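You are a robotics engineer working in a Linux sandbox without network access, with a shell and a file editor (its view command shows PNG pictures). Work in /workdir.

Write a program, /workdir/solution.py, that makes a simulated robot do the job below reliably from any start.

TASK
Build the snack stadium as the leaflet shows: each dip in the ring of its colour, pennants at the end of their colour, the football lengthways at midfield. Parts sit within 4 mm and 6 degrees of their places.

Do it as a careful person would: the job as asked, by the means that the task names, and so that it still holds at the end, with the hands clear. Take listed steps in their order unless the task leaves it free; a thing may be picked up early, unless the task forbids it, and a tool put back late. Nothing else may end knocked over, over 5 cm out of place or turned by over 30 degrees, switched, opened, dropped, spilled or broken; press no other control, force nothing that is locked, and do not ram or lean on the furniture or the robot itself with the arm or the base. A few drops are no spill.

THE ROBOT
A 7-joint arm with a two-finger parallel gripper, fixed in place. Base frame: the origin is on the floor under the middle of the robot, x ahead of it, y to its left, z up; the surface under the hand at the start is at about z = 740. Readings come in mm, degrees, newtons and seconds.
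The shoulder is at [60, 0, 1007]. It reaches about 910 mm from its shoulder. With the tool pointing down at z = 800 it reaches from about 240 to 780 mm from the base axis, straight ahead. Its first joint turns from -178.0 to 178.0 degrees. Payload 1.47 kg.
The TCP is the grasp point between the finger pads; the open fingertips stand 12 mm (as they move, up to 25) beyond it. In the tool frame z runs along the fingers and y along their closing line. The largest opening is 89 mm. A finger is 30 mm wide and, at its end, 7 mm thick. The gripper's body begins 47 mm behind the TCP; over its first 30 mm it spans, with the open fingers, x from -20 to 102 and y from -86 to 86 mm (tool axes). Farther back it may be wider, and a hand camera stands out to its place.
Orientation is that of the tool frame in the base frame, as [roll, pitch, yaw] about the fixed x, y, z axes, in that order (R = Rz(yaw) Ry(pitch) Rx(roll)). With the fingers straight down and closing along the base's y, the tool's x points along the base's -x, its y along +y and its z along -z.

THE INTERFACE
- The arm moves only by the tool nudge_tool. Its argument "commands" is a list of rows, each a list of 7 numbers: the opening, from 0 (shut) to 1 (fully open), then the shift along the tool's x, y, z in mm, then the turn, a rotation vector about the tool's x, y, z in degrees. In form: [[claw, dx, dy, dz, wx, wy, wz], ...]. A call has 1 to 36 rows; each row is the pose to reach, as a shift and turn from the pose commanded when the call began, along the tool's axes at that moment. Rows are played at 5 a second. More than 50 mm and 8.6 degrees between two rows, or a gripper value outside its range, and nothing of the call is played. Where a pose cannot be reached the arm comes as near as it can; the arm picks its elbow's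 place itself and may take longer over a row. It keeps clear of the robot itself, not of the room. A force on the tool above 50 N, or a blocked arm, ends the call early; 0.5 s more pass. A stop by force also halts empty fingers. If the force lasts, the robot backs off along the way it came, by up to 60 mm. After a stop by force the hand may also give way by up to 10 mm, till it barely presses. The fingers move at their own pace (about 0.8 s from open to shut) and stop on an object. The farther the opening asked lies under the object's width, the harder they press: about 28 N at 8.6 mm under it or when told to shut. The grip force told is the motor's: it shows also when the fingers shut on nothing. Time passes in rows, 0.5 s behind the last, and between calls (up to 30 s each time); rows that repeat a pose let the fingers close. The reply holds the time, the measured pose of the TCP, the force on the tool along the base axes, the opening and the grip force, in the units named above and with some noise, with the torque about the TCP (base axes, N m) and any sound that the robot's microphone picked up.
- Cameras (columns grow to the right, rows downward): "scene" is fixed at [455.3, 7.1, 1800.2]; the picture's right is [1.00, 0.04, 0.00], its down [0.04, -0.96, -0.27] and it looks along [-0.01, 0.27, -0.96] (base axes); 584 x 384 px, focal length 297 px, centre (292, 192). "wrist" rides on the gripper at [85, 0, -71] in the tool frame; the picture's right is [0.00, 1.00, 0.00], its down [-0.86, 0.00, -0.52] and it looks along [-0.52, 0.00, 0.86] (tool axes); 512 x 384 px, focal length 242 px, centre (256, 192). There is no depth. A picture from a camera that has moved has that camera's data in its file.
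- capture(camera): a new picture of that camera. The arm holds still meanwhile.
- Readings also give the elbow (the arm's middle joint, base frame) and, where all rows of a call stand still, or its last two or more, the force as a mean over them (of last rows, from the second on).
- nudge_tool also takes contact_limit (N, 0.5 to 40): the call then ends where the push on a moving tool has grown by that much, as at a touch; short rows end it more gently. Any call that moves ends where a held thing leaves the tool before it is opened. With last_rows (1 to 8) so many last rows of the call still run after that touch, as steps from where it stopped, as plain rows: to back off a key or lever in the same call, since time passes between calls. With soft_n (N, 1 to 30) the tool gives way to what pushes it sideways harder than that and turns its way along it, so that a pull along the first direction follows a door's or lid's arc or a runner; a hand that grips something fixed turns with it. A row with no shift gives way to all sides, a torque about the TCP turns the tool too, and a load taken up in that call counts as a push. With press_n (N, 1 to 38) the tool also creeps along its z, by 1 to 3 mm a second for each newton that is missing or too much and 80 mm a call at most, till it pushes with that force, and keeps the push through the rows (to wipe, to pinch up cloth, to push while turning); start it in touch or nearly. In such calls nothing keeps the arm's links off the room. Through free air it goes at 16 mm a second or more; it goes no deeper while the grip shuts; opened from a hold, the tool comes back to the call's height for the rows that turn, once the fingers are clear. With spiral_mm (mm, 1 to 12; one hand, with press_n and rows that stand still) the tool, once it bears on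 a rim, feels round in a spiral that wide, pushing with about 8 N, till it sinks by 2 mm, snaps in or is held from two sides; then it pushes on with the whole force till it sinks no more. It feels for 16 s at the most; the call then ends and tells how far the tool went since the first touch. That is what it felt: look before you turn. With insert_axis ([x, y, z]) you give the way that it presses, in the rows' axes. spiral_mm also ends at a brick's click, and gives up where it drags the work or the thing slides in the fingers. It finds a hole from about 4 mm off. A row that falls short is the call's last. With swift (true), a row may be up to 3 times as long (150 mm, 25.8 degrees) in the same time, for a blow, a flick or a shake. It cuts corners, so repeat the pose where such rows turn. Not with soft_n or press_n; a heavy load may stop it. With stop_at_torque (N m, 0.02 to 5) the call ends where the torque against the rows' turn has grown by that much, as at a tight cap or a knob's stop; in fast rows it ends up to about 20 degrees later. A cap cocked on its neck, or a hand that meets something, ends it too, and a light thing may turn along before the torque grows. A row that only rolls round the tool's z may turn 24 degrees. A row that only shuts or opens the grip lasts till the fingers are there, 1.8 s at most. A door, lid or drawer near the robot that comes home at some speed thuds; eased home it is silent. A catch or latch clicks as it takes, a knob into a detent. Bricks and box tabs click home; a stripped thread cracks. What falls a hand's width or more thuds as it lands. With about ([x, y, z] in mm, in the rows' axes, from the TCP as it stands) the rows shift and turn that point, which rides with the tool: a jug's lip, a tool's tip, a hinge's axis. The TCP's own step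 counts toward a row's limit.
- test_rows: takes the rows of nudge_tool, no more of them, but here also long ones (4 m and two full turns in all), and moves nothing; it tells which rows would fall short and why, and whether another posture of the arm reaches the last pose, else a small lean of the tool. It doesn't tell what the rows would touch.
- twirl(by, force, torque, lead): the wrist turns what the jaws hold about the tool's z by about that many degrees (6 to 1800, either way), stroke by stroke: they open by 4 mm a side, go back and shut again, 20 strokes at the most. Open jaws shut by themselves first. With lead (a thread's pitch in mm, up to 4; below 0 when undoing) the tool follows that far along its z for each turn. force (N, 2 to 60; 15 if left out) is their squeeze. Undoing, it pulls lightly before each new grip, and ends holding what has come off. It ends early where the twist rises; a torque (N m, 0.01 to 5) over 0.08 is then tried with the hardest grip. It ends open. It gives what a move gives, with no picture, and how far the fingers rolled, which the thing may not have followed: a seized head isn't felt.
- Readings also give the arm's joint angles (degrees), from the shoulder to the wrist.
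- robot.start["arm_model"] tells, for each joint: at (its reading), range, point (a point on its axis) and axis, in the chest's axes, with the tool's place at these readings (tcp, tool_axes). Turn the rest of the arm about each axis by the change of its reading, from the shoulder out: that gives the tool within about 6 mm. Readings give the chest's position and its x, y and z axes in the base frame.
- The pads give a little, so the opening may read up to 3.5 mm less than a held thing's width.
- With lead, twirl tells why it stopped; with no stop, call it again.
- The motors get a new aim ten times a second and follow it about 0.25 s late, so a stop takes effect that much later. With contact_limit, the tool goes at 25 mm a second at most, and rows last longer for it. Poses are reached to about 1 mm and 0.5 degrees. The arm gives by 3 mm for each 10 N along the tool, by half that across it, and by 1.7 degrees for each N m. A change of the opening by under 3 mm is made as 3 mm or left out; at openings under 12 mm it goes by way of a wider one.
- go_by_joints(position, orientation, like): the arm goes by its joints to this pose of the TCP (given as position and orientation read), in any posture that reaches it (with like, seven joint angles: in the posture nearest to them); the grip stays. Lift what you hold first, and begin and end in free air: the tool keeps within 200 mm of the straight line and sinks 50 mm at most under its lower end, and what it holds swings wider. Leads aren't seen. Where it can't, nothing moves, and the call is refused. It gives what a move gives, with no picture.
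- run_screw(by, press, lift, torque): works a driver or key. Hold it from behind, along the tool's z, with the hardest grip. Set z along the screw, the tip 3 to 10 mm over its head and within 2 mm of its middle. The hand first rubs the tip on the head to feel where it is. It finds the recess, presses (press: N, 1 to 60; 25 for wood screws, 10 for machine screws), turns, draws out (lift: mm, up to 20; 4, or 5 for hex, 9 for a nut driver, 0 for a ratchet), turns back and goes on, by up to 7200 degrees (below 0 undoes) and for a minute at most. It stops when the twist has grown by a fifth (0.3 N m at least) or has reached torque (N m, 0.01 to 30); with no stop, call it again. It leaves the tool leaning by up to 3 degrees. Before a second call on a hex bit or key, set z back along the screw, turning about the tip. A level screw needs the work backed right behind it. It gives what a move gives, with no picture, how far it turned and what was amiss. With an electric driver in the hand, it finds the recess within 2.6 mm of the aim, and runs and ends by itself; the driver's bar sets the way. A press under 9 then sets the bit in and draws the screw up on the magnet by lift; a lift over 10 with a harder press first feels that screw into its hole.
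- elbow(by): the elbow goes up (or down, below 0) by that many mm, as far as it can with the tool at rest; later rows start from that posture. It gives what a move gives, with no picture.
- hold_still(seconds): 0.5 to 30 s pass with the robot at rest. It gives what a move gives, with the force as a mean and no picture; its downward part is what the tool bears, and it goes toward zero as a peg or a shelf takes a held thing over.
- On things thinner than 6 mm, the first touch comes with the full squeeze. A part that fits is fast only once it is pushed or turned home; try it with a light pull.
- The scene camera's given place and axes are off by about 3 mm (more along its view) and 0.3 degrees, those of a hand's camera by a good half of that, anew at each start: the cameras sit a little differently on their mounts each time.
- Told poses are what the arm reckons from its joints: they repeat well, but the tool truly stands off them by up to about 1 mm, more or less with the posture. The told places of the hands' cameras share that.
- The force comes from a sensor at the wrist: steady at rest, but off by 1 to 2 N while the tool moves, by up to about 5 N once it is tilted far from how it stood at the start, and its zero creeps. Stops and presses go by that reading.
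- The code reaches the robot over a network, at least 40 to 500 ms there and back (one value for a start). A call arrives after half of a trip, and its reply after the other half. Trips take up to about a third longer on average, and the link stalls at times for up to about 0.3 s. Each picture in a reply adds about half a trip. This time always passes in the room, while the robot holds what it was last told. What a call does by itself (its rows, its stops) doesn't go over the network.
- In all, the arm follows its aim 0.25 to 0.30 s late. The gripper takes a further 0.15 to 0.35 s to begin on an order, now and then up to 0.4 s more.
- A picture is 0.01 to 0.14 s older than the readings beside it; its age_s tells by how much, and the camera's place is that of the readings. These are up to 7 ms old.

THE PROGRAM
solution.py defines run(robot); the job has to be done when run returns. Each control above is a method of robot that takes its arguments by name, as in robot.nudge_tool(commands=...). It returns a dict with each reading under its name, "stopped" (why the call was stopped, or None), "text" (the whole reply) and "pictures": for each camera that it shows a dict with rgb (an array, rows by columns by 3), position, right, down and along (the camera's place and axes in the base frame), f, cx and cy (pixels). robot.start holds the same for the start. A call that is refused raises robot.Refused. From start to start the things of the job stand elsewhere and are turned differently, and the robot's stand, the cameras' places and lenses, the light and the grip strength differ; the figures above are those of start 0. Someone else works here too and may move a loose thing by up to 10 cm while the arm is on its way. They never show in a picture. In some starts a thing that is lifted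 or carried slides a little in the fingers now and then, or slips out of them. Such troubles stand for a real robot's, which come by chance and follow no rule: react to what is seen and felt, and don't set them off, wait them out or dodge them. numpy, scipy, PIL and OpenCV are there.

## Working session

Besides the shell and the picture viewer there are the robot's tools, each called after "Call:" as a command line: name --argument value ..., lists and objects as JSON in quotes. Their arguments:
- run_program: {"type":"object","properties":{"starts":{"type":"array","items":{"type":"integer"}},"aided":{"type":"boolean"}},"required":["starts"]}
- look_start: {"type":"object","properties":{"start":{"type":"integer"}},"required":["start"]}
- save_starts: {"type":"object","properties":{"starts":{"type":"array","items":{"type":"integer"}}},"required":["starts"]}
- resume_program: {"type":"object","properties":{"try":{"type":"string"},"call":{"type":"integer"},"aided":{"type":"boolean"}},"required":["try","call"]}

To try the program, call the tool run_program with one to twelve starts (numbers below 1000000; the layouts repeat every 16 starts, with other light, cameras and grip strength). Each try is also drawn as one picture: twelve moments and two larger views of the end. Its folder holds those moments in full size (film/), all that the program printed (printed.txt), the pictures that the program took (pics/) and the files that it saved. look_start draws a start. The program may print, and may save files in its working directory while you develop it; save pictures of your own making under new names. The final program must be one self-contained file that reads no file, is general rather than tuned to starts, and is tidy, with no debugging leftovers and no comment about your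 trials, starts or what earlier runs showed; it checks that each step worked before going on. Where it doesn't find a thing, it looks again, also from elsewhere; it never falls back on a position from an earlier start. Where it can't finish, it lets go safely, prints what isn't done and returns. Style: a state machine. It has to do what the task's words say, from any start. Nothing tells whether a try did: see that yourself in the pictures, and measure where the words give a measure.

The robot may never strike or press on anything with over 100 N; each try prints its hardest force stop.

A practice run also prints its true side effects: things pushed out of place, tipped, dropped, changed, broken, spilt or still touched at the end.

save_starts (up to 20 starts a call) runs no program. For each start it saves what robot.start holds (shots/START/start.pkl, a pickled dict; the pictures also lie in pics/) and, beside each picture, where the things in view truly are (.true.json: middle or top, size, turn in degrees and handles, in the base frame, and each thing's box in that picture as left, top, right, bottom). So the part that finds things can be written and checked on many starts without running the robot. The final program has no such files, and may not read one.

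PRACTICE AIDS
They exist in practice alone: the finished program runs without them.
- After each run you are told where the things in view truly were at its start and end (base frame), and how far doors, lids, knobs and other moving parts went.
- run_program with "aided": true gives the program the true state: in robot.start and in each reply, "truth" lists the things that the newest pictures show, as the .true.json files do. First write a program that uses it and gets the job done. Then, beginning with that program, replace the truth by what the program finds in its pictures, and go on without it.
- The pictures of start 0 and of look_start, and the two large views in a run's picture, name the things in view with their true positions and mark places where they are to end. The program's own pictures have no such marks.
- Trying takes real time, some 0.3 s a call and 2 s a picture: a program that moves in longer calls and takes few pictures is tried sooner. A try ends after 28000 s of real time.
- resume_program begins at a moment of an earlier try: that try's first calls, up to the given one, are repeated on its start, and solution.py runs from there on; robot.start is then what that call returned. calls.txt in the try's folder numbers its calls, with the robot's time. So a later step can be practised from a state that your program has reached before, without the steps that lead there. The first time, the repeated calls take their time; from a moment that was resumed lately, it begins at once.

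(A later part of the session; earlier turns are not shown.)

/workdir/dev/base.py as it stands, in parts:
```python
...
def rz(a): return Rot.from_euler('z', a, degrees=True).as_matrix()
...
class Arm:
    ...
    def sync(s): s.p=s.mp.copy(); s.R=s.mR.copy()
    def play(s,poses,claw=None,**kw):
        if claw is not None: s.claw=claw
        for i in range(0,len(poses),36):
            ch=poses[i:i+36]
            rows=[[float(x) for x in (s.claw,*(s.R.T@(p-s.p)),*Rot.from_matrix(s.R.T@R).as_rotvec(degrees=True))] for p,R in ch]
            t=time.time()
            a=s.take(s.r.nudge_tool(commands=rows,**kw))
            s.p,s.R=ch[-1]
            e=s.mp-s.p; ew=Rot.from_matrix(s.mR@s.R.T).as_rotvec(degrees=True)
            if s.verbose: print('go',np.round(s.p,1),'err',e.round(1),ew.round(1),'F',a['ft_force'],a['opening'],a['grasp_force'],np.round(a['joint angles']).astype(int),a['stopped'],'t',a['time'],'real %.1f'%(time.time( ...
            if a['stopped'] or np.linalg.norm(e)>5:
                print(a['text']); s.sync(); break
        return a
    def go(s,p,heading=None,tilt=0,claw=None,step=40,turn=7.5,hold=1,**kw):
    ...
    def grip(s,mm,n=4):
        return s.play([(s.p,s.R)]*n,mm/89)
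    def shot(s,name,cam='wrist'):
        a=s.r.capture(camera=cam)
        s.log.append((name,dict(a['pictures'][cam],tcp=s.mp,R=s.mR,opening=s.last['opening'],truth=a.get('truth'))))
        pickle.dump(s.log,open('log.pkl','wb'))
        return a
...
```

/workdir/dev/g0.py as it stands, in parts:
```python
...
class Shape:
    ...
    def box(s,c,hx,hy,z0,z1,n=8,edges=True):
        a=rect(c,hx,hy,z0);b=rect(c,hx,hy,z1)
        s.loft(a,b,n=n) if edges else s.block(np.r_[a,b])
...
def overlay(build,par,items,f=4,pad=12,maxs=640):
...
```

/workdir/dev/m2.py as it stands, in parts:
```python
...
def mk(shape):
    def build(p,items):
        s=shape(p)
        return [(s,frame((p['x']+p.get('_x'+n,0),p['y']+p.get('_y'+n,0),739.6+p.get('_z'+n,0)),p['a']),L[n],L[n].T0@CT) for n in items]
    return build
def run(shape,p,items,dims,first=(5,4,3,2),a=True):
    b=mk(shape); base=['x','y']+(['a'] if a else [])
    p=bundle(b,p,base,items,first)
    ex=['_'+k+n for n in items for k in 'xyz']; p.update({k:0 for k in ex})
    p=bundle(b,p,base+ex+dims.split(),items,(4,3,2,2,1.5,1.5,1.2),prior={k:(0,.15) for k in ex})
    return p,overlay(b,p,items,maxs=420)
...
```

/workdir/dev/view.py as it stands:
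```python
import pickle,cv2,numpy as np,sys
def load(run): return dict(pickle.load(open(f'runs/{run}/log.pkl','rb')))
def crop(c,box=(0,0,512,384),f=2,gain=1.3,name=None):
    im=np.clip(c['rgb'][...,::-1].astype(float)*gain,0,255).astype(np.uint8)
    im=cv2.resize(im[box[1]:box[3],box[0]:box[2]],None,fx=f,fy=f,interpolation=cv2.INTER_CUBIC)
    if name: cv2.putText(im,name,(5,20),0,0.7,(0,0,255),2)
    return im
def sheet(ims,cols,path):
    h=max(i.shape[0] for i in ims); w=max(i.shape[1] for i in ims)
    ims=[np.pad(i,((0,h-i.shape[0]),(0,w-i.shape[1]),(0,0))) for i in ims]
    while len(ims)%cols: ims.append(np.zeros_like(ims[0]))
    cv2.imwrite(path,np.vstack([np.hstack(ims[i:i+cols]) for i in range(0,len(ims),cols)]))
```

View /workdir/tmp/a.png

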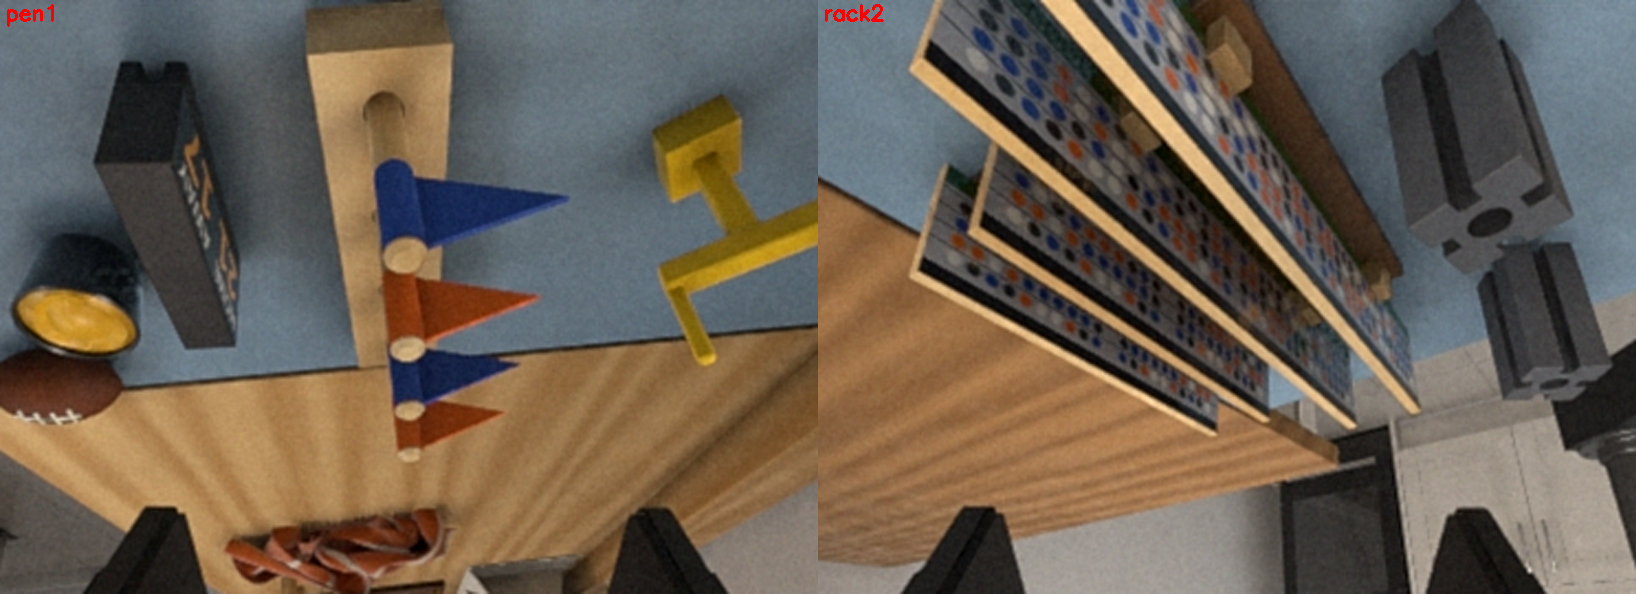

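```bash
cd /workdir; cat > dev/m3.py <<'EOF'
import sys; sys.path.insert(0,'dev')
from m2 import *
def rack(p):
    s=Shape(); s.box((0,0),p['bl'],p['bw'],0,8,n=14)
    for i,l in enumerate((138,138,98,98)):
        y=(i-1.5)*40; s.box((p['o%d'%i],y+p['q%d'%i]),l,3,8,66,n=14)
        for a in(1,-1):
            for b in(1,-1): s.box((a*p['kx'],y+b*(p['kg']+p['kw'])/2),p['kl'],(p['kw']-p['kg'])/2,8,p['kh'],n=4)
    return s
ims=[]
p,i=run(pen,dict(x=691.8,y=191.4,a=-44,hl=82,hw=22,hh=28,sp=42,r=5.5,rs=6,rt=4.5,z0=66,z1=92,h=94,fl=46,fz=80,t=1),['pen0','pen1','pen2'],'hl hw hh sp r rs rt z0 z1 h fl fz t',(5,4))
p,i=run(pen,p,['pen0','pen1','pen2'],'hl hw hh sp r rs rt z0 z1 h fl fz t',(2,))
ims+=overlay(mk(pen),p,['pen0','pen1','pen2'],maxs=600)
p,i=run(rack,dict(x=135.5,y=618,a=41,bl=82,bw=80,kx=66,kl=8,kg=3.5,kw=11,kh=22,o0=0,o1=0,o2=0,o3=0,q0=0,q1=0,q2=0,q3=0),['rack0','rack1','rack2'],'bl bw kx kl kg kw kh o0 o1 o2 o3 q0 q1 q2 q3')
ims+=overlay(mk(rack),p,['rack0','rack1','rack2'],maxs=600)
sheet(ims,3,'tmp/a.png')
EOF
python3 dev/m3.py
```

```text
median res 0.81 n 1255 x=691.35(0.01) y=190.93(0.01) a=-44.01(0.01)
median res 0.22 n 1212 x=691.63(0.03) y=190.90(0.04) a=-44.15(0.01) hl=81.97(0.06) hw=21.96(0.04) hh=27.84(0.12) sp=42.10(0.02) r=5.80(0.03) rs=6.10(0.02) rt=6.09(0.03) z0=62.93(0.14) z1=93.59(0.07) h=93.73(0.08) fl=46.16(0.07) fz=76.79(0.10) t=1.00(0.02)
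median res 0.24 n 1211 x=691.62(0.01) y=190.91(0.01) a=-44.15(0.01)
median res 0.22 n 1201 x=691.62(0.03) y=190.91(0.04) a=-44.14(0.01) hl=81.97(0.06) hw=21.96(0.04) hh=27.86(0.12) sp=42.08(0.02) r=5.80(0.03) rs=6.09(0.02) rt=6.09(0.03) z0=63.06(0.13) z1=93.55(0.07) h=93.76(0.08) fl=47.66(0.09) fz=77.16(0.10) t=0.99(0.02)
median res 0.37 n 1567 x=135.62(0.02) y=618.17(0.02) a=41.09(0.01)
median res 0.18 n 1418 x=135.56(0.06) y=618.13(0.06) a=41.08(0.02) bl=84.92(0.07) bw=77.60(0.07) kx=65.35(0.10) kl=7.38(0.10) kg=2.04(2.12) kw=11.55(0.05) kh=20.55(0.18) o0=0.16(0.07) o1=0.13(0.07) o2=-0.10(0.07) o3=-0.15(0.07) q0=-0.00(0.06) q1=-0.02(0.07) q2=0.15(0.07) q3=0.02(0.07)
```

View /workdir/tmp/a.png

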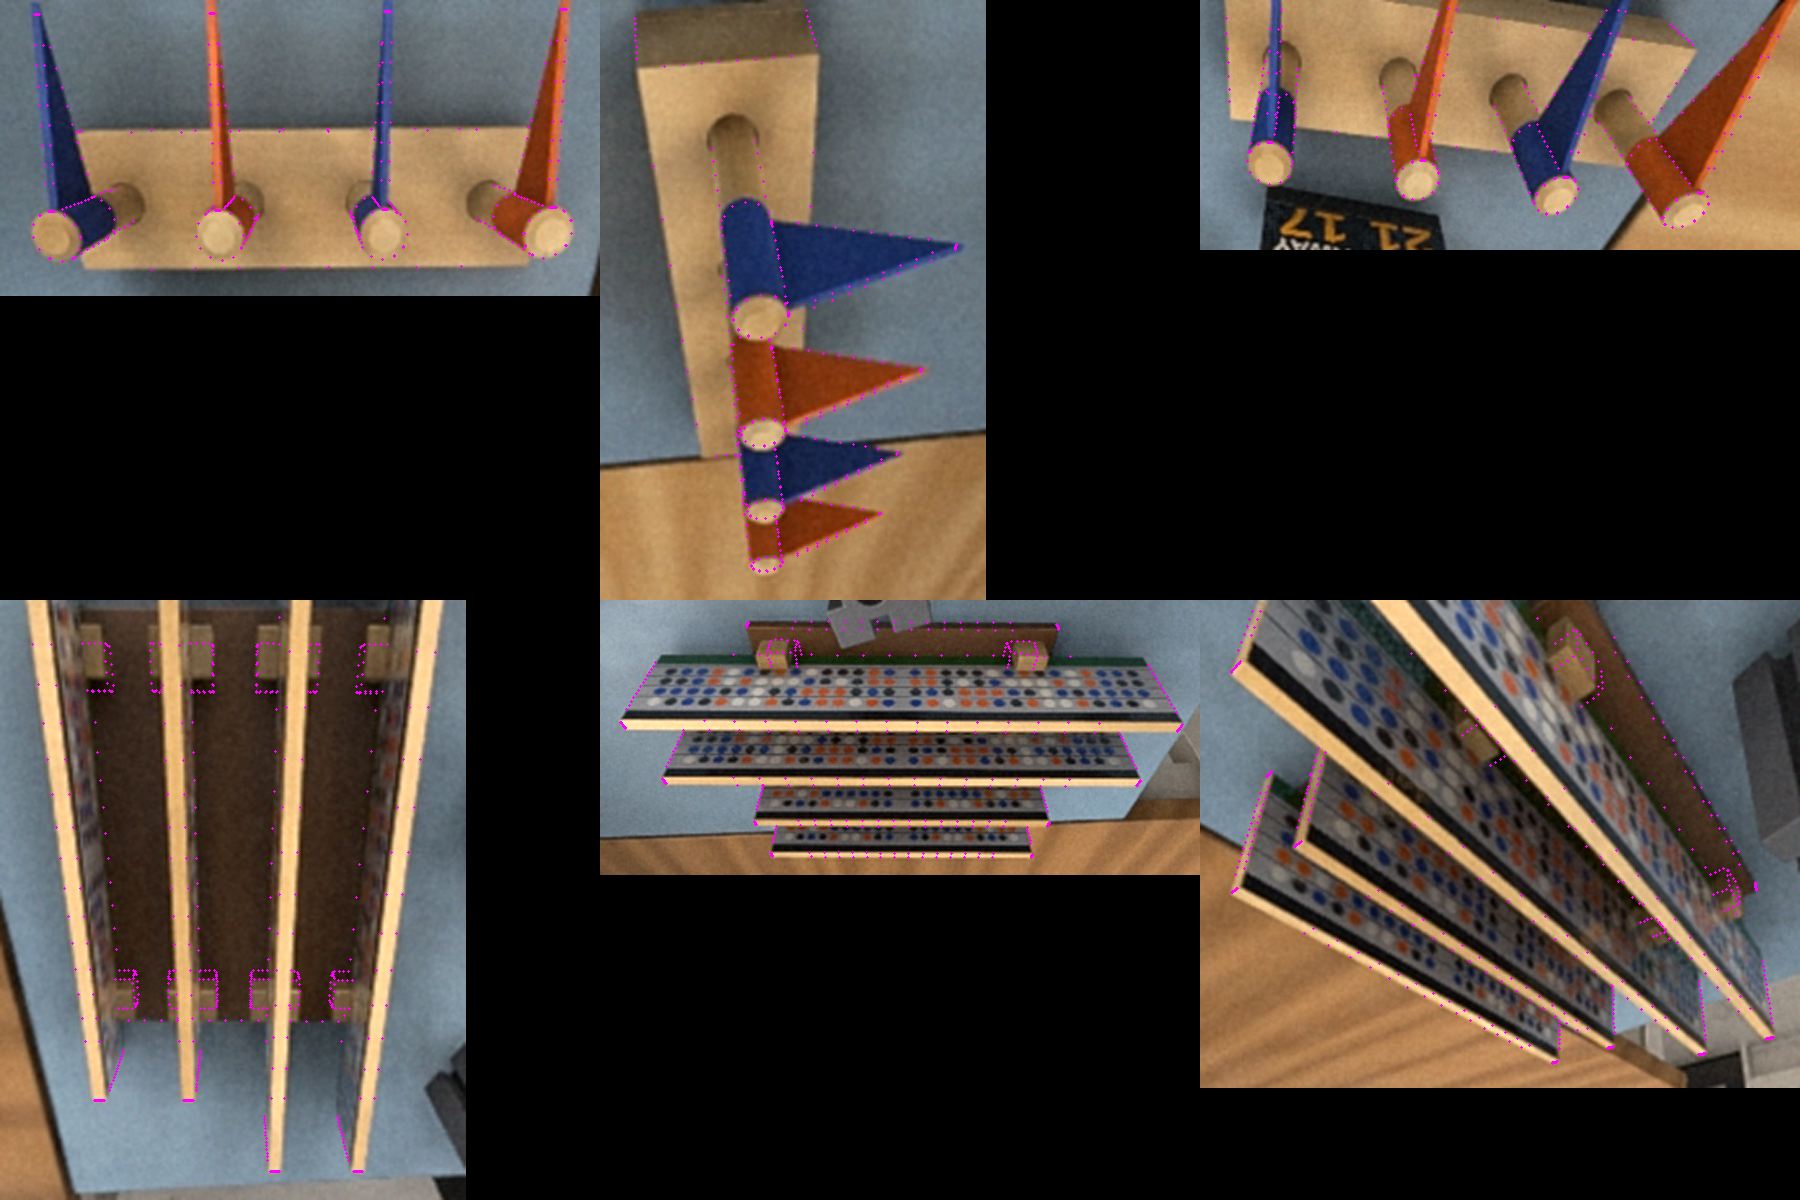

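```bash
cd /workdir; cat dev/base.py > solution.py; cat >> solution.py <<'EOF'
def run(robot):
    A=Arm(robot); A.verbose=False
    def err(): 
        return np.r_[A.mp-A.p,Rot.from_matrix(A.mR@A.R.T).as_rotvec(degrees=True)].round(2)
    A.go([363,322,900],225)
    for p in ([363,322,850],[400,290,850],[400,290,830]):
        A.go(p,225,hold=0); print('arrive',err(),A.last['time'])
        for i in range(2): A.play([(A.p,A.R)]*2); print('  hold',err())
        P,R=A.p.copy(),A.R.copy()
        for i in range(3):
            A.play([(A.p+P-A.mp,R@A.mR.T@A.R)]*1); print('  corr',np.r_[A.mp-P,Rot.from_matrix(A.mR@R.T).as_rotvec(degrees=True)].round(2),'cmd',(A.p-P).round(2))
    A.go([340,300,820],225)
    for w in (89,70,50,36,22,12,0):
        A.grip(w); A.shot('f%d'%w); print(w,A.last['opening'],A.last['grasp_force'])
    # slow descent trace
    A.go([340,300,850],225)
    for i in range(4):
        A.go(A.p-[0,0,10],step=4,hold=0); print('down',err(),A.last['ft_force'])
    print(A.last['text'])
    a=A.go(A.p-[0,0,60],step=3,contact_limit=5); print(A.mp)
    print(robot.hold_still(seconds=0.5)['text'])
    a=A.play([(A.p,A.R)]*2); print(A.mp,a['ft_force'])
    A.go([340,300,900],225)
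    print(robot.test_rows(commands=[[1,0,0,0,0,0,0],[1,600,0,0,0,0,0]]))
EOF
```

```text
(no output)
```

Call:
run_program --starts '[0]'

```text
start 0: the program ran to its end; ended at 54 s after 44 calls; force stops 0; side effects: none; picture: runs/005_start0/film.png
truly, at the start (base frame, mm): stadium field middle [363.0, 322.0, 761.0], turned -45.0 degrees; corner tower middle [128.0, 437.0, 778.0], turned -80.0 degrees; corner tower middle [226.0, 529.0, 778.0], turned -32.0 degrees; corner tower middle [502.0, 532.0, 778.0], turned 21.0 degrees; corner tower middle [356.0, 610.0, 778.0], turned -23.0 degrees; long stadium wall middle [174.0, 572.0, 777.0], turned 41.0 degrees; long stadium wall middle [148.0, 602.0, 777.0], turned 41.0 degrees; short stadium wall middle [121.0, 632.0, 777.0], turned 41.0 degrees; short stadium wall middle [95.0, 662.0, 777.0], turned 41.0 degrees; salsa dip middle [512.0, 170.0, 758.0], turned -45.0 degrees; guacamole dip middle [463.0, 105.0, 758.0], turned -74.0 degrees; queso dip middle [604.0, 77.0, 758.0], turned -42.0 degrees; sour cream dip middle [508.0, 19.0, 758.0], turned -41.0 degrees; goal post middle [765.0, 302.0, 792.0], turned -16.0 degrees; goal post middle [617.0, 332.0, 792.0], turned -180.0 degrees; scoreboard middle [617.0, 151.0, 767.0], turned 131.0 degrees
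truly, at the end (base frame, mm): stadium field middle [363.0, 322.0, 761.0], turned -45.0 degrees; corner tower middle [128.0, 437.0, 778.0], turned -80.0 degrees; corner tower middle [226.0, 529.0, 778.0], turned -32.0 degrees; corner tower middle [502.0, 532.0, 778.0], turned 21.0 degrees; corner tower middle [356.0, 610.0, 778.0], turned -23.0 degrees; long stadium wall middle [174.0, 572.0, 777.0], turned 41.0 degrees; long stadium wall middle [148.0, 602.0, 777.0], turned 41.0 degrees; short stadium wall middle [121.0, 632.0, 777.0], turned 41.0 degrees; short stadium wall middle [95.0, 662.0, 777.0], turned 41.0 degrees; salsa dip middle [512.0, 170.0, 758.0], turned -45.0 degrees; guacamole dip middle [463.0, 105.0, 758.0], turned -74.0 degrees; queso dip middle [604.0, 77.0, 758.0], turned -42.0 degrees; sour cream dip middle [508.0, 19.0, 758.0], turned -41.0 degrees; goal post middle [765.0, 302.0, 792.0], turned -16.0 degrees; goal post middle [617.0, 332.0, 792.0], turned -180.0 degrees; scoreboard middle [617.0, 151.0, 767.0], turned 131.0 degrees
 0.7   0.   -0.14 -0.    0.  ] cmd [ 0.2  0.3 -0.3]
  corr [-0.1  -0.5  -0.3  -0.14 -0.    0.  ] cmd [ 0.4 -0.4 -0.3]
arrive [-0.1   0.3   0.5  -0.21  0.07  0.  ] 17.9
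  hold [-0.3   0.3   0.3  -0.14 -0.    0.  ]
  hold [-0.3   0.3   0.2  -0.14 -0.    0.  ]
  corr [-0.1  -0.4  -1.1   0.35  0.07  0.  ] cmd [ 0.3 -0.3 -0.2]
  corr [-0.1   0.4   1.2  -0.14 -0.    0.  ] cmd [0.4 0.1 0.9]
  corr [-0.1  -0.6  -0.8  -0.14 -0.    0.  ] cmd [ 0.5 -0.3 -0.3]
89 89.0 0.2
70 70.1 0.0
50 49.9 0.0
36 35.8 0.1
22 22.1 0.1
12 12.2 0.1
0 0.0 22.6
down [-0.4   0.   -0.4  -0.21  0.07  0.  ] [0.2, 0.1, 0.1]
down [-1.    0.3  -0.7  -0.21  0.07  0.  ] [0.0, -0.1, 0.2]
down [-0.1   0.5   0.   -0.21  0.07  0.  ] [0.1, -0.2, 0.2]
down [-0.1  -0.1  -0.3  -0.21  0.07  0.  ] [0.1, 0.1, 0.1]
time: 46.7
position: [339.9, 299.9, 809.7]
orientation: [179.9, 0.2, 45.0]
ft_force: [0.1, 0.1, 0.1]
ft_torque: [-0.01, 0.02, 0.0]
opening: 0.0
grasp_force: 22.5
joint angles: [52.9, 4.8, -5.9, 140.6, 0.7, 34.8, 1.5]
elbow: [110.0, 57.9, 1294.9]
joints allow a turn about the tool's z of: [170.0, -170.0]
chest position: [0.1, 0.0, 1007.1]
chest axes: [[1.0, 0.0, 0.0], [0.0, 1.0, 0.0], [0.0, 0.0, 1.0]]
time: 50.1
position: [339.7, 300.1, 776.3]
orientation: [179.9, 0.1, 45.0]
ft_force: [0.1, 0.0, 0.2]
ft_torque: [-0.01, 0.03, 0.0]
opening: 0.0
grasp_force: 22.6
joint angles: [58.0, 10.2, -10.6, 141.3, 3.6, 28.9, -0.6]
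elbow: [122.0, 82.1, 1285.8]
joints allow a turn about the tool's z of: [210.0, -180.0]
chest position: [0.1, 0.0, 1007.1]
chest axes: [[1.0, 0.0, 0.0], [0.0, 1.0, 0.0], [0.0, 0.0, 1.0]]
stopped in row 14: the force on the tool changed by as much as was asked; the commanded pose now lies on the row's line, as far along as the tool got
[339.7 300.1 776.3]
time: 51.3
position: [339.7, 300.1, 776.3]
orientation: [179.9, 0.1, 45.0]
ft_force: [0.1, -0.1, 0.1]
mean force: [-0.02, -0.18, 0.57]
ft_torque: [0.01, 0.02, 0.0]
opening: 0.0
grasp_force: 21.3
joint angles: [58.1, 10.2, -10.6, 141.3, 3.6, 28.9, -0.6]
elbow: [122.0, 82.1, 1285.8]
chest position: [0.1, 0.0, 1007.1]
chest axes: [[1.0, 0.0, 0.0], [0.0, 1.0, 0.0], [0.0, 0.0, 1.0]]
[339.7 300.1 776.3] [0.2, 0.0, 0.1]
{'stopped': None, 'text': 'would fall short: row 2 (row 2: the arm is stretched; short by 300.0 mm and 0.0 degrees; no clear posture reaches the last pose from here)', 'would fall short': 'row 2 (row 2: the arm is stretched; short by 300.0 mm and 0.0 degrees; no clear posture reaches the last pose from here)', 'pictures': {}}
```

```bash
cd /workdir; head -20 runs/005_start0/printed.txt; python3 -c "
import sys; sys.path.insert(0,'dev')
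from view import *
L=load('005_start0')
sheet([crop(L[n],(56,180,456,384),1.6,gain=1.8,name=n) for n in ['f89','f70','f50','f36','f12','f0']],3,'tmp/a.png')
"
```

```text
arrive [-0.3   0.7   0.1  -0.21  0.07  0.  ] 5.6
  hold [-0.3   0.4   0.3  -0.14 -0.    0.  ]
  hold [-0.3   0.4   0.2  -0.14 -0.    0.  ]
  corr [-0.3   0.3   0.2   0.28 -0.    0.  ] cmd [ 0.3 -0.4 -0.2]
  corr [ 0.9  -0.6  -0.8  -0.14 -0.    0.  ] cmd [ 0.6 -0.7 -0.4]
  corr [-0.5   0.5   0.5  -0.14 -0.    0.  ] cmd [-0.3 -0.1  0.4]
arrive [ 0.    0.    0.1  -0.21  0.07  0.1 ] 11.9
  hold [-0.2  -0.1   0.2  -0.14 -0.    0.  ]
  hold [-0.2  -0.1   0.1  -0.14 -0.    0.  ]
  corr [ 0.   -0.2   0.2   0.28 -0.    0.  ] cmd [ 0.2  0.1 -0.1]
  corr [-0.2   0.7   0.   -0.14 -0.    0.  ] cmd [ 0.2  0.3 -0.3]
  corr [-0.1  -0.5  -0.3  -0.14 -0.    0.  ] cmd [ 0.4 -0.4 -0.3]
arrive [-0.1   0.3   0.5  -0.21  0.07  0.  ] 17.9
  hold [-0.3   0.3   0.3  -0.14 -0.    0.  ]
  hold [-0.3   0.3   0.2  -0.14 -0.    0.  ]
  corr [-0.1  -0.4  -1.1   0.35  0.07  0.  ] cmd [ 0.3 -0.3 -0.2]
  corr [-0.1   0.4   1.2  -0.14 -0.    0.  ] cmd [0.4 0.1 0.9]
  corr [-0.1  -0.6  -0.8  -0.14 -0.    0.  ] cmd [ 0.5 -0.3 -0.3]
89 89.0 0.2
70 70.1 0.0
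```

View /workdir/tmp/a.png

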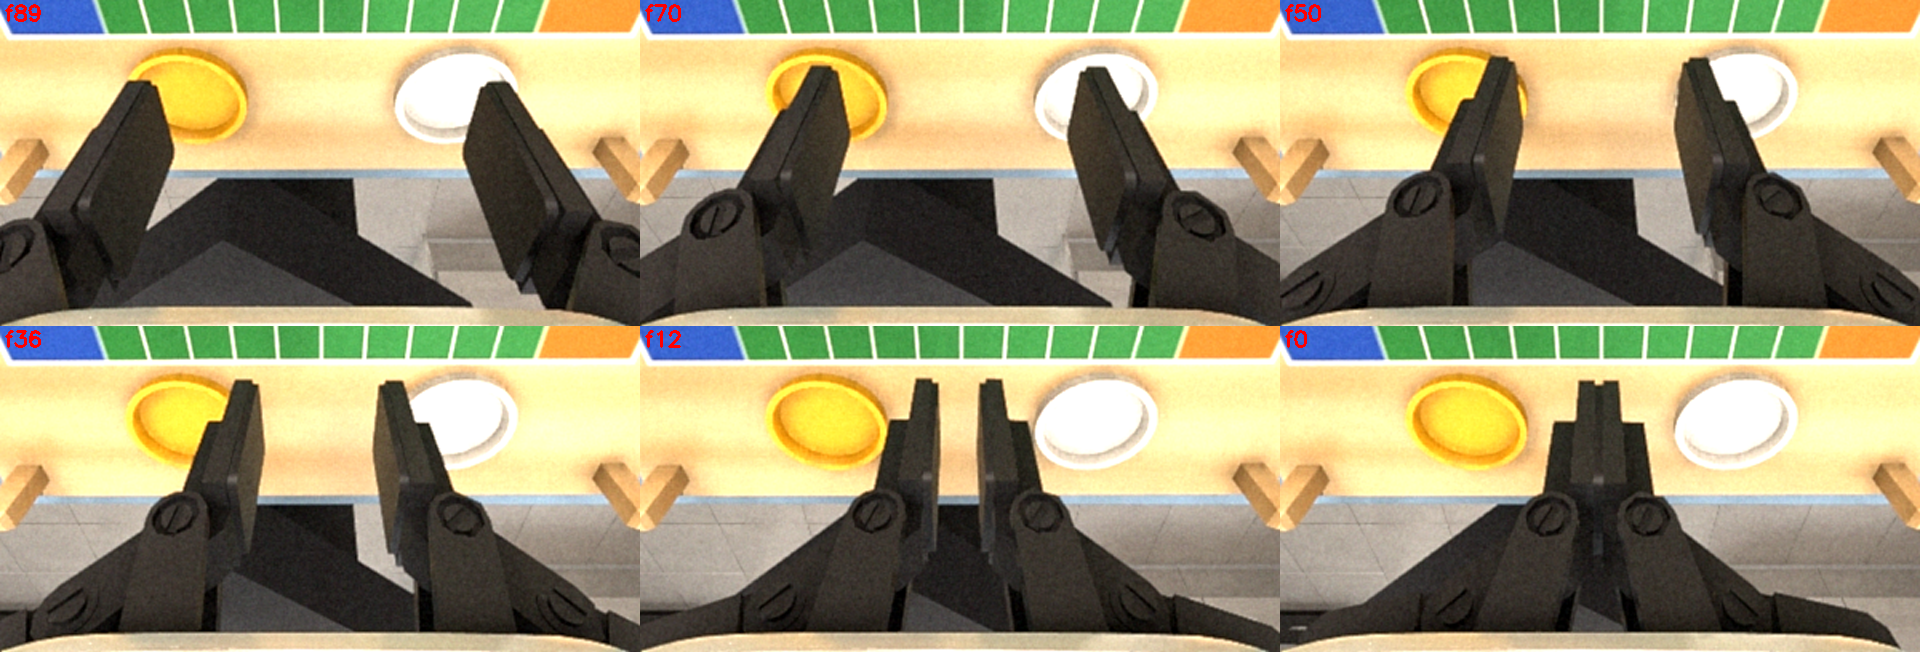

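```bash
cd /workdir; cat dev/base.py > solution.py; cat >> solution.py <<'EOF'
BX=np.array([364.2,323.2,752]); BA=-44.8
B=lambda x,y,z=0: BX+rz(BA)@np.array([x,y,z])
def run(robot):
    A=Arm(robot); A.verbose=False
    def st(tag,ref):
        a=A.last; print('  ',tag,(A.mR.T@(A.mp-ref)).round(1),'F',(A.mR.T@a['ft_force']).round(1),'T',(A.mR.T@a['ft_torque']).round(2),a['opening'],a['grasp_force'],(a['stopped'] or '')[:30],a.get('sound',''))
    def job(name,p,h,w,gz,q,h2,lead,spare=16,shut=None):
        print(name)
        p=np.array(p,float)+[0,0,gz]; q=np.array(q,float)+[0,0,gz]
        A.go([*p[:2],930],h,claw=(w+spare)/89); A.go(p+[0,0,55]); A.shot(name+'_pre')
        A.go(p,step=15); A.grip(0 if shut is None else shut); st('grip',p); A.shot(name+'_grip')
        A.go(p+[0,0,35],step=10); st('lift',p); A.shot(name+'_lift')
        A.go([*p[:2],960]); A.go([*q[:2],960],h2); A.shot(name+'_high'); A.go(q+[0,0,lead+25]);  A.go(q+[0,0,lead+5],step=10); st('above',q); A.shot(name+'_above')
        for i in range(4):
            a=A.go(q-[0,0,3],step=2.5,contact_limit=8+6*i); st('down',q)
            if A.mp[2]<q[2]+1.5: break
        else:
            a=A.play([(A.p,A.R)]*3,press_n=15,spiral_mm=3); print(a['text'].split('\n')[-1]); A.sync(); st('spiral',q)
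        A.shot(name+'_in')
        A.grip(w+12); st('open',q); A.go(A.p+[0,0,50],step=15); A.shot(name+'_after'); A.go([*A.p[:2],940])
    import builtins
    pr=builtins.print
    job('sour',(509.45,20.5,740),135,50,37,B(62,-74),135,6,shut=45)
    job('goal',(617.7,332,740),270.45,12,78,B(112.8,0),BA+270,12)
    job('ball',(617.5,-8,740),215.65,43,29,B(0,0),BA+180,0,shut=38)
    job('t0',(129.4,437.9,740),-80.6,36,68,B(-150,-110),BA+270,30)
    job('t1',(227.3,530,740),-32+270,36,68,B(-150,110),BA+270,30)
    job('t2',(503.3,533,740),201,36,68,B(150,110),BA+270,30)
    R=lambda y: np.array([135.6,618.15,748])+rz(41.08)@[0,y,0]
    job('long',R(-60),221.08,6,54,B(0,110),BA+180,75)
    job('short',R(20),221.08,6,54,B(-150,0),BA+270,75)
    job('score',(618.3,152.1,740),131.4,22,50,B(0,110,44),BA+180,14)
    H=lambda x: np.array([691.6,190.9,740])+rz(-44.14)@[x,0,0]
    job('pen',H(-63),225.86,12,88,B(-150,110,47),BA+360,28)
    pickle.dump(A.log,open('log.pkl','wb'))
EOF
sed -i "s/print(a\['text'\]); s.sync(); break/s.sync(); break/; s/^        pickle.dump(s.log,open('log.pkl','wb'))$/        if len(s.log)%7==0: pickle.dump(s.log,open('log.pkl','wb'))/" solution.py
```

```text
(no output)
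```

Call:
run_program --starts '[0]' --aided true

```text
start 0: the program ran to its end; ended at 388 s after 219 calls; force stops 0; side effects: none; picture: runs/006_start0/film.png
truly, at the start (base frame, mm): stadium field middle [363.0, 322.0, 761.0], turned -45.0 degrees; corner tower middle [128.0, 437.0, 778.0], turned -80.0 degrees; corner tower middle [226.0, 529.0, 778.0], turned -32.0 degrees; corner tower middle [502.0, 532.0, 778.0], turned 21.0 degrees; corner tower middle [356.0, 610.0, 778.0], turned -23.0 degrees; long stadium wall middle [174.0, 572.0, 777.0], turned 41.0 degrees; long stadium wall middle [148.0, 602.0, 777.0], turned 41.0 degrees; short stadium wall middle [121.0, 632.0, 777.0], turned 41.0 degrees; short stadium wall middle [95.0, 662.0, 777.0], turned 41.0 degrees; salsa dip middle [512.0, 170.0, 758.0], turned -45.0 degrees; guacamole dip middle [463.0, 105.0, 758.0], turned -74.0 degrees; queso dip middle [604.0, 77.0, 758.0], turned -42.0 degrees; sour cream dip middle [508.0, 19.0, 758.0], turned -41.0 degrees; goal post middle [765.0, 302.0, 792.0], turned -16.0 degrees; goal post middle [617.0, 332.0, 792.0], turned -180.0 degrees; scoreboard middle [617.0, 151.0, 767.0], turned 131.0 degrees
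truly, at the end (base frame, mm): stadium field middle [365.0, 325.0, 761.0], turned -45.0 degrees; corner tower middle [181.0, 353.0, 789.0], turned -134.0 degrees; corner tower middle [337.0, 509.0, 789.0], turned -45.0 degrees; corner tower middle [549.0, 296.0, 789.0], turned 47.0 degrees; corner tower middle [356.0, 610.0, 778.0], turned -23.0 degrees; long stadium wall middle [482.0, 460.0, 760.0], turned -48.0 degrees; short stadium wall middle [256.0, 429.0, 817.0], turned 44.0 degrees; short stadium wall middle [95.0, 662.0, 777.0], turned 41.0 degrees; salsa dip middle [512.0, 170.0, 758.0], turned -45.0 degrees; guacamole dip middle [463.0, 105.0, 758.0], turned -74.0 degrees; queso dip middle [604.0, 77.0, 758.0], turned -42.0 degrees; sour cream dip middle [357.0, 229.0, 770.0], turned -41.0 degrees; goal post middle [765.0, 302.0, 792.0], turned -16.0 degrees; goal post middle [445.0, 245.0, 804.0], turned 135.0 degrees; scoreboard middle [536.0, 451.0, 751.0], turned 109.0 degrees; blue pennant middle [297.0, 673.0, 744.0], turned 73.0 degrees
] 6.1 27.6  
   above [ -0.2   0.1 -80.4] F [ 0.1 -0.1  0.3] T [-0.01 -0.    0.  ] 6.1 26.6  
   down [  0.6  -0.2 -48.7] F [-0.1  0.   0.2] T [-0.01  0.01 -0.  ] 6.1 26.9 stopped in row 17: the force o 
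   down [  0.3   0.1 -32.7] F [ 0.2 -0.5 -1.2] T [-0.01 -0.12  0.06] 6.1 27.1 stopped in row 11: the force o 
   down [  0.7  -0.2 -32.6] F [ 0.2 -0.1 -0.4] T [ 0.01 -0.02  0.02] 6.1 27.3 stopped in row 6: the force on 
   down [ -0.2  -0.1 -32. ] F [-0.5  0.2 -1.3] T [-0.07  0.06  0.04] 6.1 26.7 stopped in row 7: the force on 
chest axes: [[1.0, 0.0, 0.0], [0.0, 1.0, 0.0001], [0.0, -0.0001, 1.0]]
   spiral [  0.   -0.3 -31.2] F [ 1.4  3.4 -8.7] T [-0.06 -0.03 -0.23] 6.1 27.0  
   open [ -0.3  -0.3 -31.3] F [-0.1  0.  -0.2] T [-0.01  0.01 -0.  ] 17.9 0.0  
score
   grip [ 0.  -0.5 -0.1] F [ 0.1  0.2 -0.2] T [0.   0.01 0.01] 22.1 28.0  
   lift [ -0.2  -0.4 -35.3] F [0.2 0.2 0.4] T [ 0.03 -0.03  0.  ] 22.1 28.3  
   above [  0.8  -3.1 -32. ] F [  1.8   5.  -27.1] T [-0.35  0.03  0.1 ] 22.1 27.5  
   down [ -0.   -2.5 -10.3] F [-0.2  0.2  0.7] T [-0.04  0.04  0.03] 22.1 27.8 stopped in row 12: the force o 
   down [-0.1 -2.9 -5.6] F [  0.8   1.9 -11.6] T [-0.11  0.22  0.04] 22.1 27.8  
   down [ 0.4 -3.1 -5.4] F [  0.3   3.2 -22.1] T [-0.15  0.36  0.18] 22.1 28.7  
   down [ 0.7 -2.6 -1.5] F [  0.9   1.  -27.1] T [-0.13  0.14  0.13] 22.1 28.0  
chest axes: [[1.0, 0.0, 0.0003], [0.0, 1.0, 0.0002], [-0.0003, -0.0002, 1.0]]
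   spiral [ 3.1 -8.8  0.6] F [-1.1  7.3 -8.6] T [-0.31 -0.01 -0.55] 22.1 27.8  
   open [ 3.9 -8.2  0.6] F [ 0.3  0.3 -0.4] T [ 0.06 -0.02 -0.  ] 33.9 0.1  
pen
   grip [ 0.3 -0.3 -0.5] F [-0.1  0.  -0.4] T [ 0.01  0.01 -0.01] 12.2 27.6  
   lift [  0.7   0.2 -35.2] F [ 0.1 -0.1 -0. ] T [-0.02 -0.02 -0.  ] 12.2 28.3  
   above [  0.2   0.6 -31.9] F [-0.1 -0.1 -0.2] T [-0.03  0.01  0.  ] 12.2 28.0  
   down [  1.1   1.1 -22.5] F [-0.1 -0.1 -0.9] T [ 0.02 -0.01 -0.  ] 12.2 28.1 stopped in row 8: the force on 
   down [  1.2   1.2 -22.5] F [-0.  -0.1 -0.3] T [-0.03 -0.01  0.  ] 12.2 27.6 stopped in row 6: the force on 
   down [  1.6   0.9 -21. ] F [-0.2 -0.1  0. ] T [-0.    0.03 -0.  ] 12.2 27.6 stopped in row 8: the force on 
   down [  4.3   1.8 -13.7] F [  3.5  -3.4 -21.9] T [0.35 0.04 0.05] 12.2 27.4  
chest axes: [[1.0, 0.0, 0.0001], [0.0, 1.0, 0.0001], [-0.0001, -0.0001, 1.0]]
   spiral [  2.8   1.  -13.3] F [ 2.3  0.5 -7.7] T [-0.01  0.08  0.  ] 12.2 28.3  
   open [  2.4   1.  -13.4] F [-0.  -0.   0.1] T [-0.01 -0.01 -0.01] 23.7 0.2
```

```bash
cd /workdir; head -58 runs/006_start0/printed.txt | cut -c1-120 | grep -v "lift \|chest"; python3 -c "
import sys; sys.path.insert(0,'dev')
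from view import *
L=load('006_start0')
sheet([crop(L[n+'_above'],(126,20,386,340),1.5,gain=1.3,name=n) for n in ['sour','goal','ball','t0','t2','long','short','score']],4,'tmp/a.png')
"
```

```text
sour
   grip [-0.  -0.1 -0.2] F [ 0.1 -0.1 -0.2] T [-0.01 -0.01  0.  ] 49.3 17.7  
   above [ -0.1   0.1 -11.1] F [-0.1 -0.1  1.2] T [-0.01  0.01  0.  ] 49.3 18.3  
   down [ 0.1  0.2 -0.1] F [ 0.1  0.5 -0.8] T [ 0.   -0.03 -0.01] 49.3 18.2 stopped in row 7: the force on 
   open [ 0.1  0.2 -0. ] F [ 0.1 -0.3  0.1] T [-0.05 -0.02  0.  ] 62.1 0.0  
goal
   grip [0.3 0.4 0.1] F [0.1 0.2 0.1] T [ 0.   -0.02 -0.  ] 12.2 28.4  
   above [  0.1  -0.1 -17. ] F [ 0.  -0.1  0.3] T [-0.04 -0.01 -0.  ] 12.2 27.6  
   down [-0.3 -0.2  0.2] F [-0.2 -0.2 -0.4] T [-0.03 -0.    0.  ] 12.2 28.2 stopped in row 9: the force on 
   open [-0.3 -0.2  0.2] F [ 0.1 -0.1 -0.1] T [-0.02 -0.01  0.  ] 23.7 0.2  
ball
   grip [-0.3 -0.1 -0.2] F [ 0.4 -0.2 -0.4] T [ 0.01 -0.04 -0.  ] 43.2 12.3  
   above [ 0.6  0.1 -4.6] F [0.1 0.1 0.6] T [-0.01 -0.01 -0.  ] 43.2 12.1  
   down [ 0.4 -1.1 -0.2] F [ 0.3  2.4 -6.7] T [-0.18 -0.02 -0.01] 43.2 12.5  
   open [ 0.4 -1.1 -0.2] F [ 0.1 -0.3 -0.2] T [-0.06 -0.01 -0.01] 55.0 0.0  
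t0
   grip [0.2 0.1 0. ] F [0.1 0.1 0.1] T [ 0.   -0.03 -0.  ] 35.8 28.3  
   above [  0.7  -0.3 -34.6] F [0.1 0.1 0.5] T [ 0.03 -0.01 -0.01] 35.8 27.5  
   down [  0.2   0.  -26.9] F [-0.5  0.4 -1.1] T [-0.01 -0.13 -0.01] 35.8 28.1 stopped in row 6: the force on 
   down [  1.2  -0.4 -26.5] F [ 0.2 -0.1  0.6] T [-0.03 -0.04 -0.01] 35.8 28.3 stopped in row 5: the force on 
   down [-0.1  0.1  0.3] F [-1.3 -0.2 -7.2] T [-0.08  0.18 -0.12] 35.8 27.2  
   open [-0.2  0.1  0.3] F [ 0.1  0.1 -0.2] T [ 0.01 -0.01  0.  ] 48.0 0.0  
t1
   grip [-1.   0.5  0. ] F [-0.1 -0.1 -0.1] T [-0.01 -0.01  0.  ] 35.8 27.5  
   above [ -1.1   0.1 -34.4] F [0.1 0.1 0.5] T [ 0.01 -0.02  0.01] 35.8 28.0  
   down [ -1.1  -0.3 -27. ] F [-0.1 -0.4  0.2] T [ 0.02 -0.04 -0.  ] 35.8 27.7 stopped in row 6: the force on 
   down [0.1 0.5 0.1] F [-3.2 -0.2 -5. ] T [-0.08 -0.1   0.02] 35.8 27.4  
   open [0.1 0.7 0.1] F [0.2 0.1 0. ] T [ 0.02 -0.04  0.  ] 48.0 0.0  
t2
   grip [ 1.   0.1 -0.9] F [ 0.1 -0.1  0. ] T [ 0.   -0.01  0.  ] 35.8 27.4  
   above [  1.3   0.5 -34.6] F [0.1 0.1 0.3] T [ 0.01 -0.02  0.  ] 35.8 27.3  
   down [ 2.1  0.5 -0.6] F [ 0.4 -0.1 -0.6] T [ 0.03 -0.03  0.02] 35.8 27.3 stopped in row 17: the force o 
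   open [ 2.1  0.5 -0.6] F [0.1 0.  0.1] T [-0.01 -0.02  0.  ] 48.0 0.1  
long
   grip [ 0.4 -0.2  1.3] F [ 0.2  0.1 -0.1] T [ 0.   -0.05 -0.  ] 6.1 27.5  
   above [  0.   -0.1 -79.8] F [ 0.3 -0.3  0.5] T [-0.05 -0.04  0.  ] 6.1 27.1  
   down [  0.5  -0.3 -32.4] F [ 0.3  0.1 -0.7] T [-0.04 -0.18 -0.01] 6.1 27.4 stopped in row 23: the force o 
   down [  0.4  -0.4 -32.3] F [ 0.6  0.7 -1. ] T [-0.06 -0.2  -0.02] 6.1 27.7 stopped in row 5: the force on 
   down [  0.1  -0.8 -32.5] F [ 0.1  0.2 -0.2] T [-0.01 -0.13 -0.01] 6.1 27.2 stopped in row 7: the force on 
   down [  0.1  -1.2 -32.4] F [ 0.   0.7 -1.2] T [-0.04 -0.03 -0.  ] 6.1 27.1 stopped in row 8: the force on 
   spiral [  2.3   0.2 -31.6] F [ 0.  -0.8 -7.9] T [-0.13 -0.02  0.62] 6.4 26.9  
   open [  2.3   0.4 -31.7] F [-0.3  0.3 -0.1] T [0.04 0.06 0.  ] 17.9 0.2  
short
   grip [-0.4 -0.2 -1. ] F [ 0.   0.3 -0.2] T [ 0.   -0.04  0.02] 6.1 26.5  
   above [ -0.2   0.1 -80.4] F [ 0.1 -0.1  0.3] T [-0.01 -0.    0.  ] 6.1 26.6  
   down [  0.6  -0.2 -48.7] F [-0.1  0.   0.2] T [-0.01  0.01 -0.  ] 6.1 26.9 stopped in row 17: the force o 
   down [  0.3   0.1 -32.7] F [ 0.2 -0.5 -1.2] T [-0.01 -0.12  0.06] 6.1 27.1 stopped in row 11: the force o 
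   down [  0.7  -0.2 -32.6] F [ 0.2 -0.1 -0.4] T [ 0.01 -0.02  0.02] 6.1 27.3 stopped in row 6: the force on 
   down [ -0.2  -0.1 -32. ] F [-0.5  0.2 -1.3] T [-0.07  0.06  0.04] 6.1 26.7 stopped in row 7: the force on 
```

View /workdir/tmp/a.png

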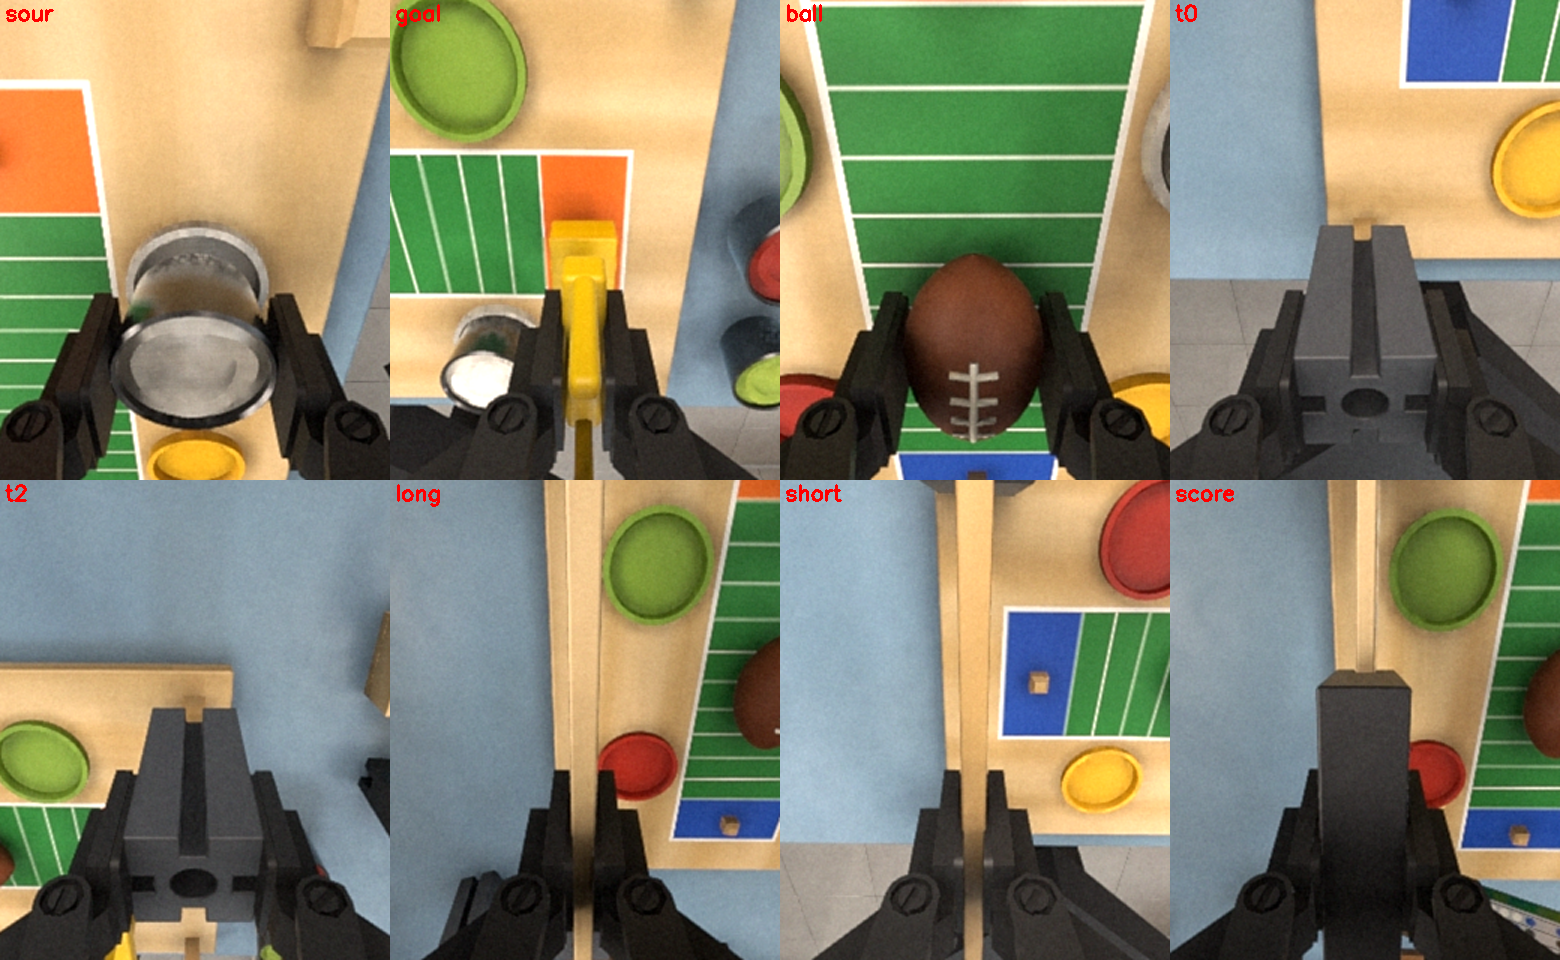

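```bash
cd /workdir; grep -n "" runs/006_start0/calls.txt | sed -n '128,156p' | tr '\n' ';'; python3 -c "
import sys; sys.path.insert(0,'dev')
from view import *
L=load('006_start0')
sheet([crop(L[n],(126,0,386,300),1.5,gain=1.2,name=n) for n in ['long_pre','long_high','long_after','short_in']],4,'tmp/a.png')
for n in ['t0_after','t1_after','t2_after','long_above','long_in','long_after']:
    print(n,[(t['name'][:12],t['centre'],t['yaw'],t['tilt']) for t in L[n]['truth'] if t['name'][:4] in('stad','long','corn')])
"
```

```text
128:128 184.8 s nudge_tool;129:129 185.0 s capture;130:130 186.8 s nudge_tool;131:131 187.0 s capture;132:132 188.9 s nudge_tool;133:133 192.2 s nudge_tool;134:134 192.4 s capture;135:135 193.9 s nudge_tool;136:136 195.2 s nudge_tool;137:137 195.4 s capture;138:138 200.8 s nudge_tool;139:139 202.5 s nudge_tool;140:140 204.6 s nudge_tool;141:141 206.9 s nudge_tool;142:142 224.2 s nudge_tool;143:143 224.4 s capture;144:144 226.9 s nudge_tool;145:145 228.6 s nudge_tool;146:146 228.8 s capture;147:147 230.3 s nudge_tool;148:148 233.8 s nudge_tool;149:149 235.1 s nudge_tool;150:150 235.3 s capture;151:151 237.2 s nudge_tool;152:152 239.1 s nudge_tool;153:153 239.3 s capture;154:154 241.2 s nudge_tool;155:155 241.3 s capture;156:156 243.2 s nudge_tool;t0_after [('stadium fiel', [363.0, 322.0, 761.0], -45.0, 0), ('corner tower', [179.0, 349.0, 789.0], -135.0, 0), ('corner tower', [226.0, 529.0, 778.0], -32.0, 0), ('corner tower', [502.0, 532.0, 778.0], 21.0, 0), ('corner tower', [356.0, 610.0, 778.0], -23.0, 0), ('long stadium', [174.0, 572.0, 777.0], 41.0, 0), ('long stadium', [148.0, 602.0, 777.0], 41.0, 0)]
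t1_after [('stadium fiel', [364.0, 323.0, 761.0], -45.0, 0), ('corner tower', [180.0, 350.0, 789.0], -135.0, 0), ('corner tower', [335.0, 507.0, 789.0], -45.0, 0), ('corner tower', [502.0, 532.0, 778.0], 21.0, 0), ('corner tower', [356.0, 610.0, 778.0], -23.0, 0), ('long stadium', [174.0, 572.0, 777.0], 41.0, 0), ('long stadium', [148.0, 602.0, 777.0], 41.0, 0)]
t2_after [('stadium fiel', [364.0, 323.0, 761.0], -45.0, 0), ('corner tower', [180.0, 350.0, 789.0], -135.0, 0), ('corner tower', [335.0, 506.0, 789.0], -45.0, 0), ('corner tower', [548.0, 294.0, 789.0], 45.0, 0), ('corner tower', [356.0, 610.0, 778.0], -23.0, 0), ('long stadium', [174.0, 572.0, 777.0], 41.0, 0), ('long stadium', [148.0, 602.0, 777.0], 41.0, 0)]
long_above [('stadium fiel', [364.0, 323.0, 761.0], -45.0, 0), ('corner tower', [180.0, 350.0, 789.0], -135.0, 0), ('corner tower', [335.0, 506.0, 789.0], -45.0, 0), ('corner tower', [548.0, 294.0, 789.0], 45.0, 0), ('corner tower', [356.0, 610.0, 778.0], -23.0, 0), ('long stadium', [440.0, 403.0, 862.0], -45.0, 0), ('long stadium', [148.0, 602.0, 777.0], 41.0, 0)]
long_in [('stadium fiel', [365.0, 323.0, 761.0], -45.0, 0), ('corner tower', [181.0, 351.0, 789.0], -135.0, 0), ('corner tower', [336.0, 507.0, 790.0], -47.0, 0), ('corner tower', [550.0, 295.0, 790.0], 45.0, 2), ('corner tower', [356.0, 610.0, 778.0], -23.0, 0), ('long stadium', [442.0, 401.0, 818.0], -44.0, 16), ('long stadium', [148.0, 602.0, 777.0], 41.0, 0)]
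long_after [('stadium fiel', [365.0, 323.0, 761.0], -45.0, 0), ('corner tower', [181.0, 351.0, 789.0], -135.0, 0), ('corner tower', [337.0, 507.0, 789.0], -47.0, 0), ('corner tower', [549.0, 295.0, 790.0], 45.0, 1), ('corner tower', [356.0, 610.0, 778.0], -23.0, 0), ('long stadium', [441.0, 401.0, 818.0], -44.0, 16), ('long stadium', [148.0, 602.0, 777.0], 41.0, 0)]
```

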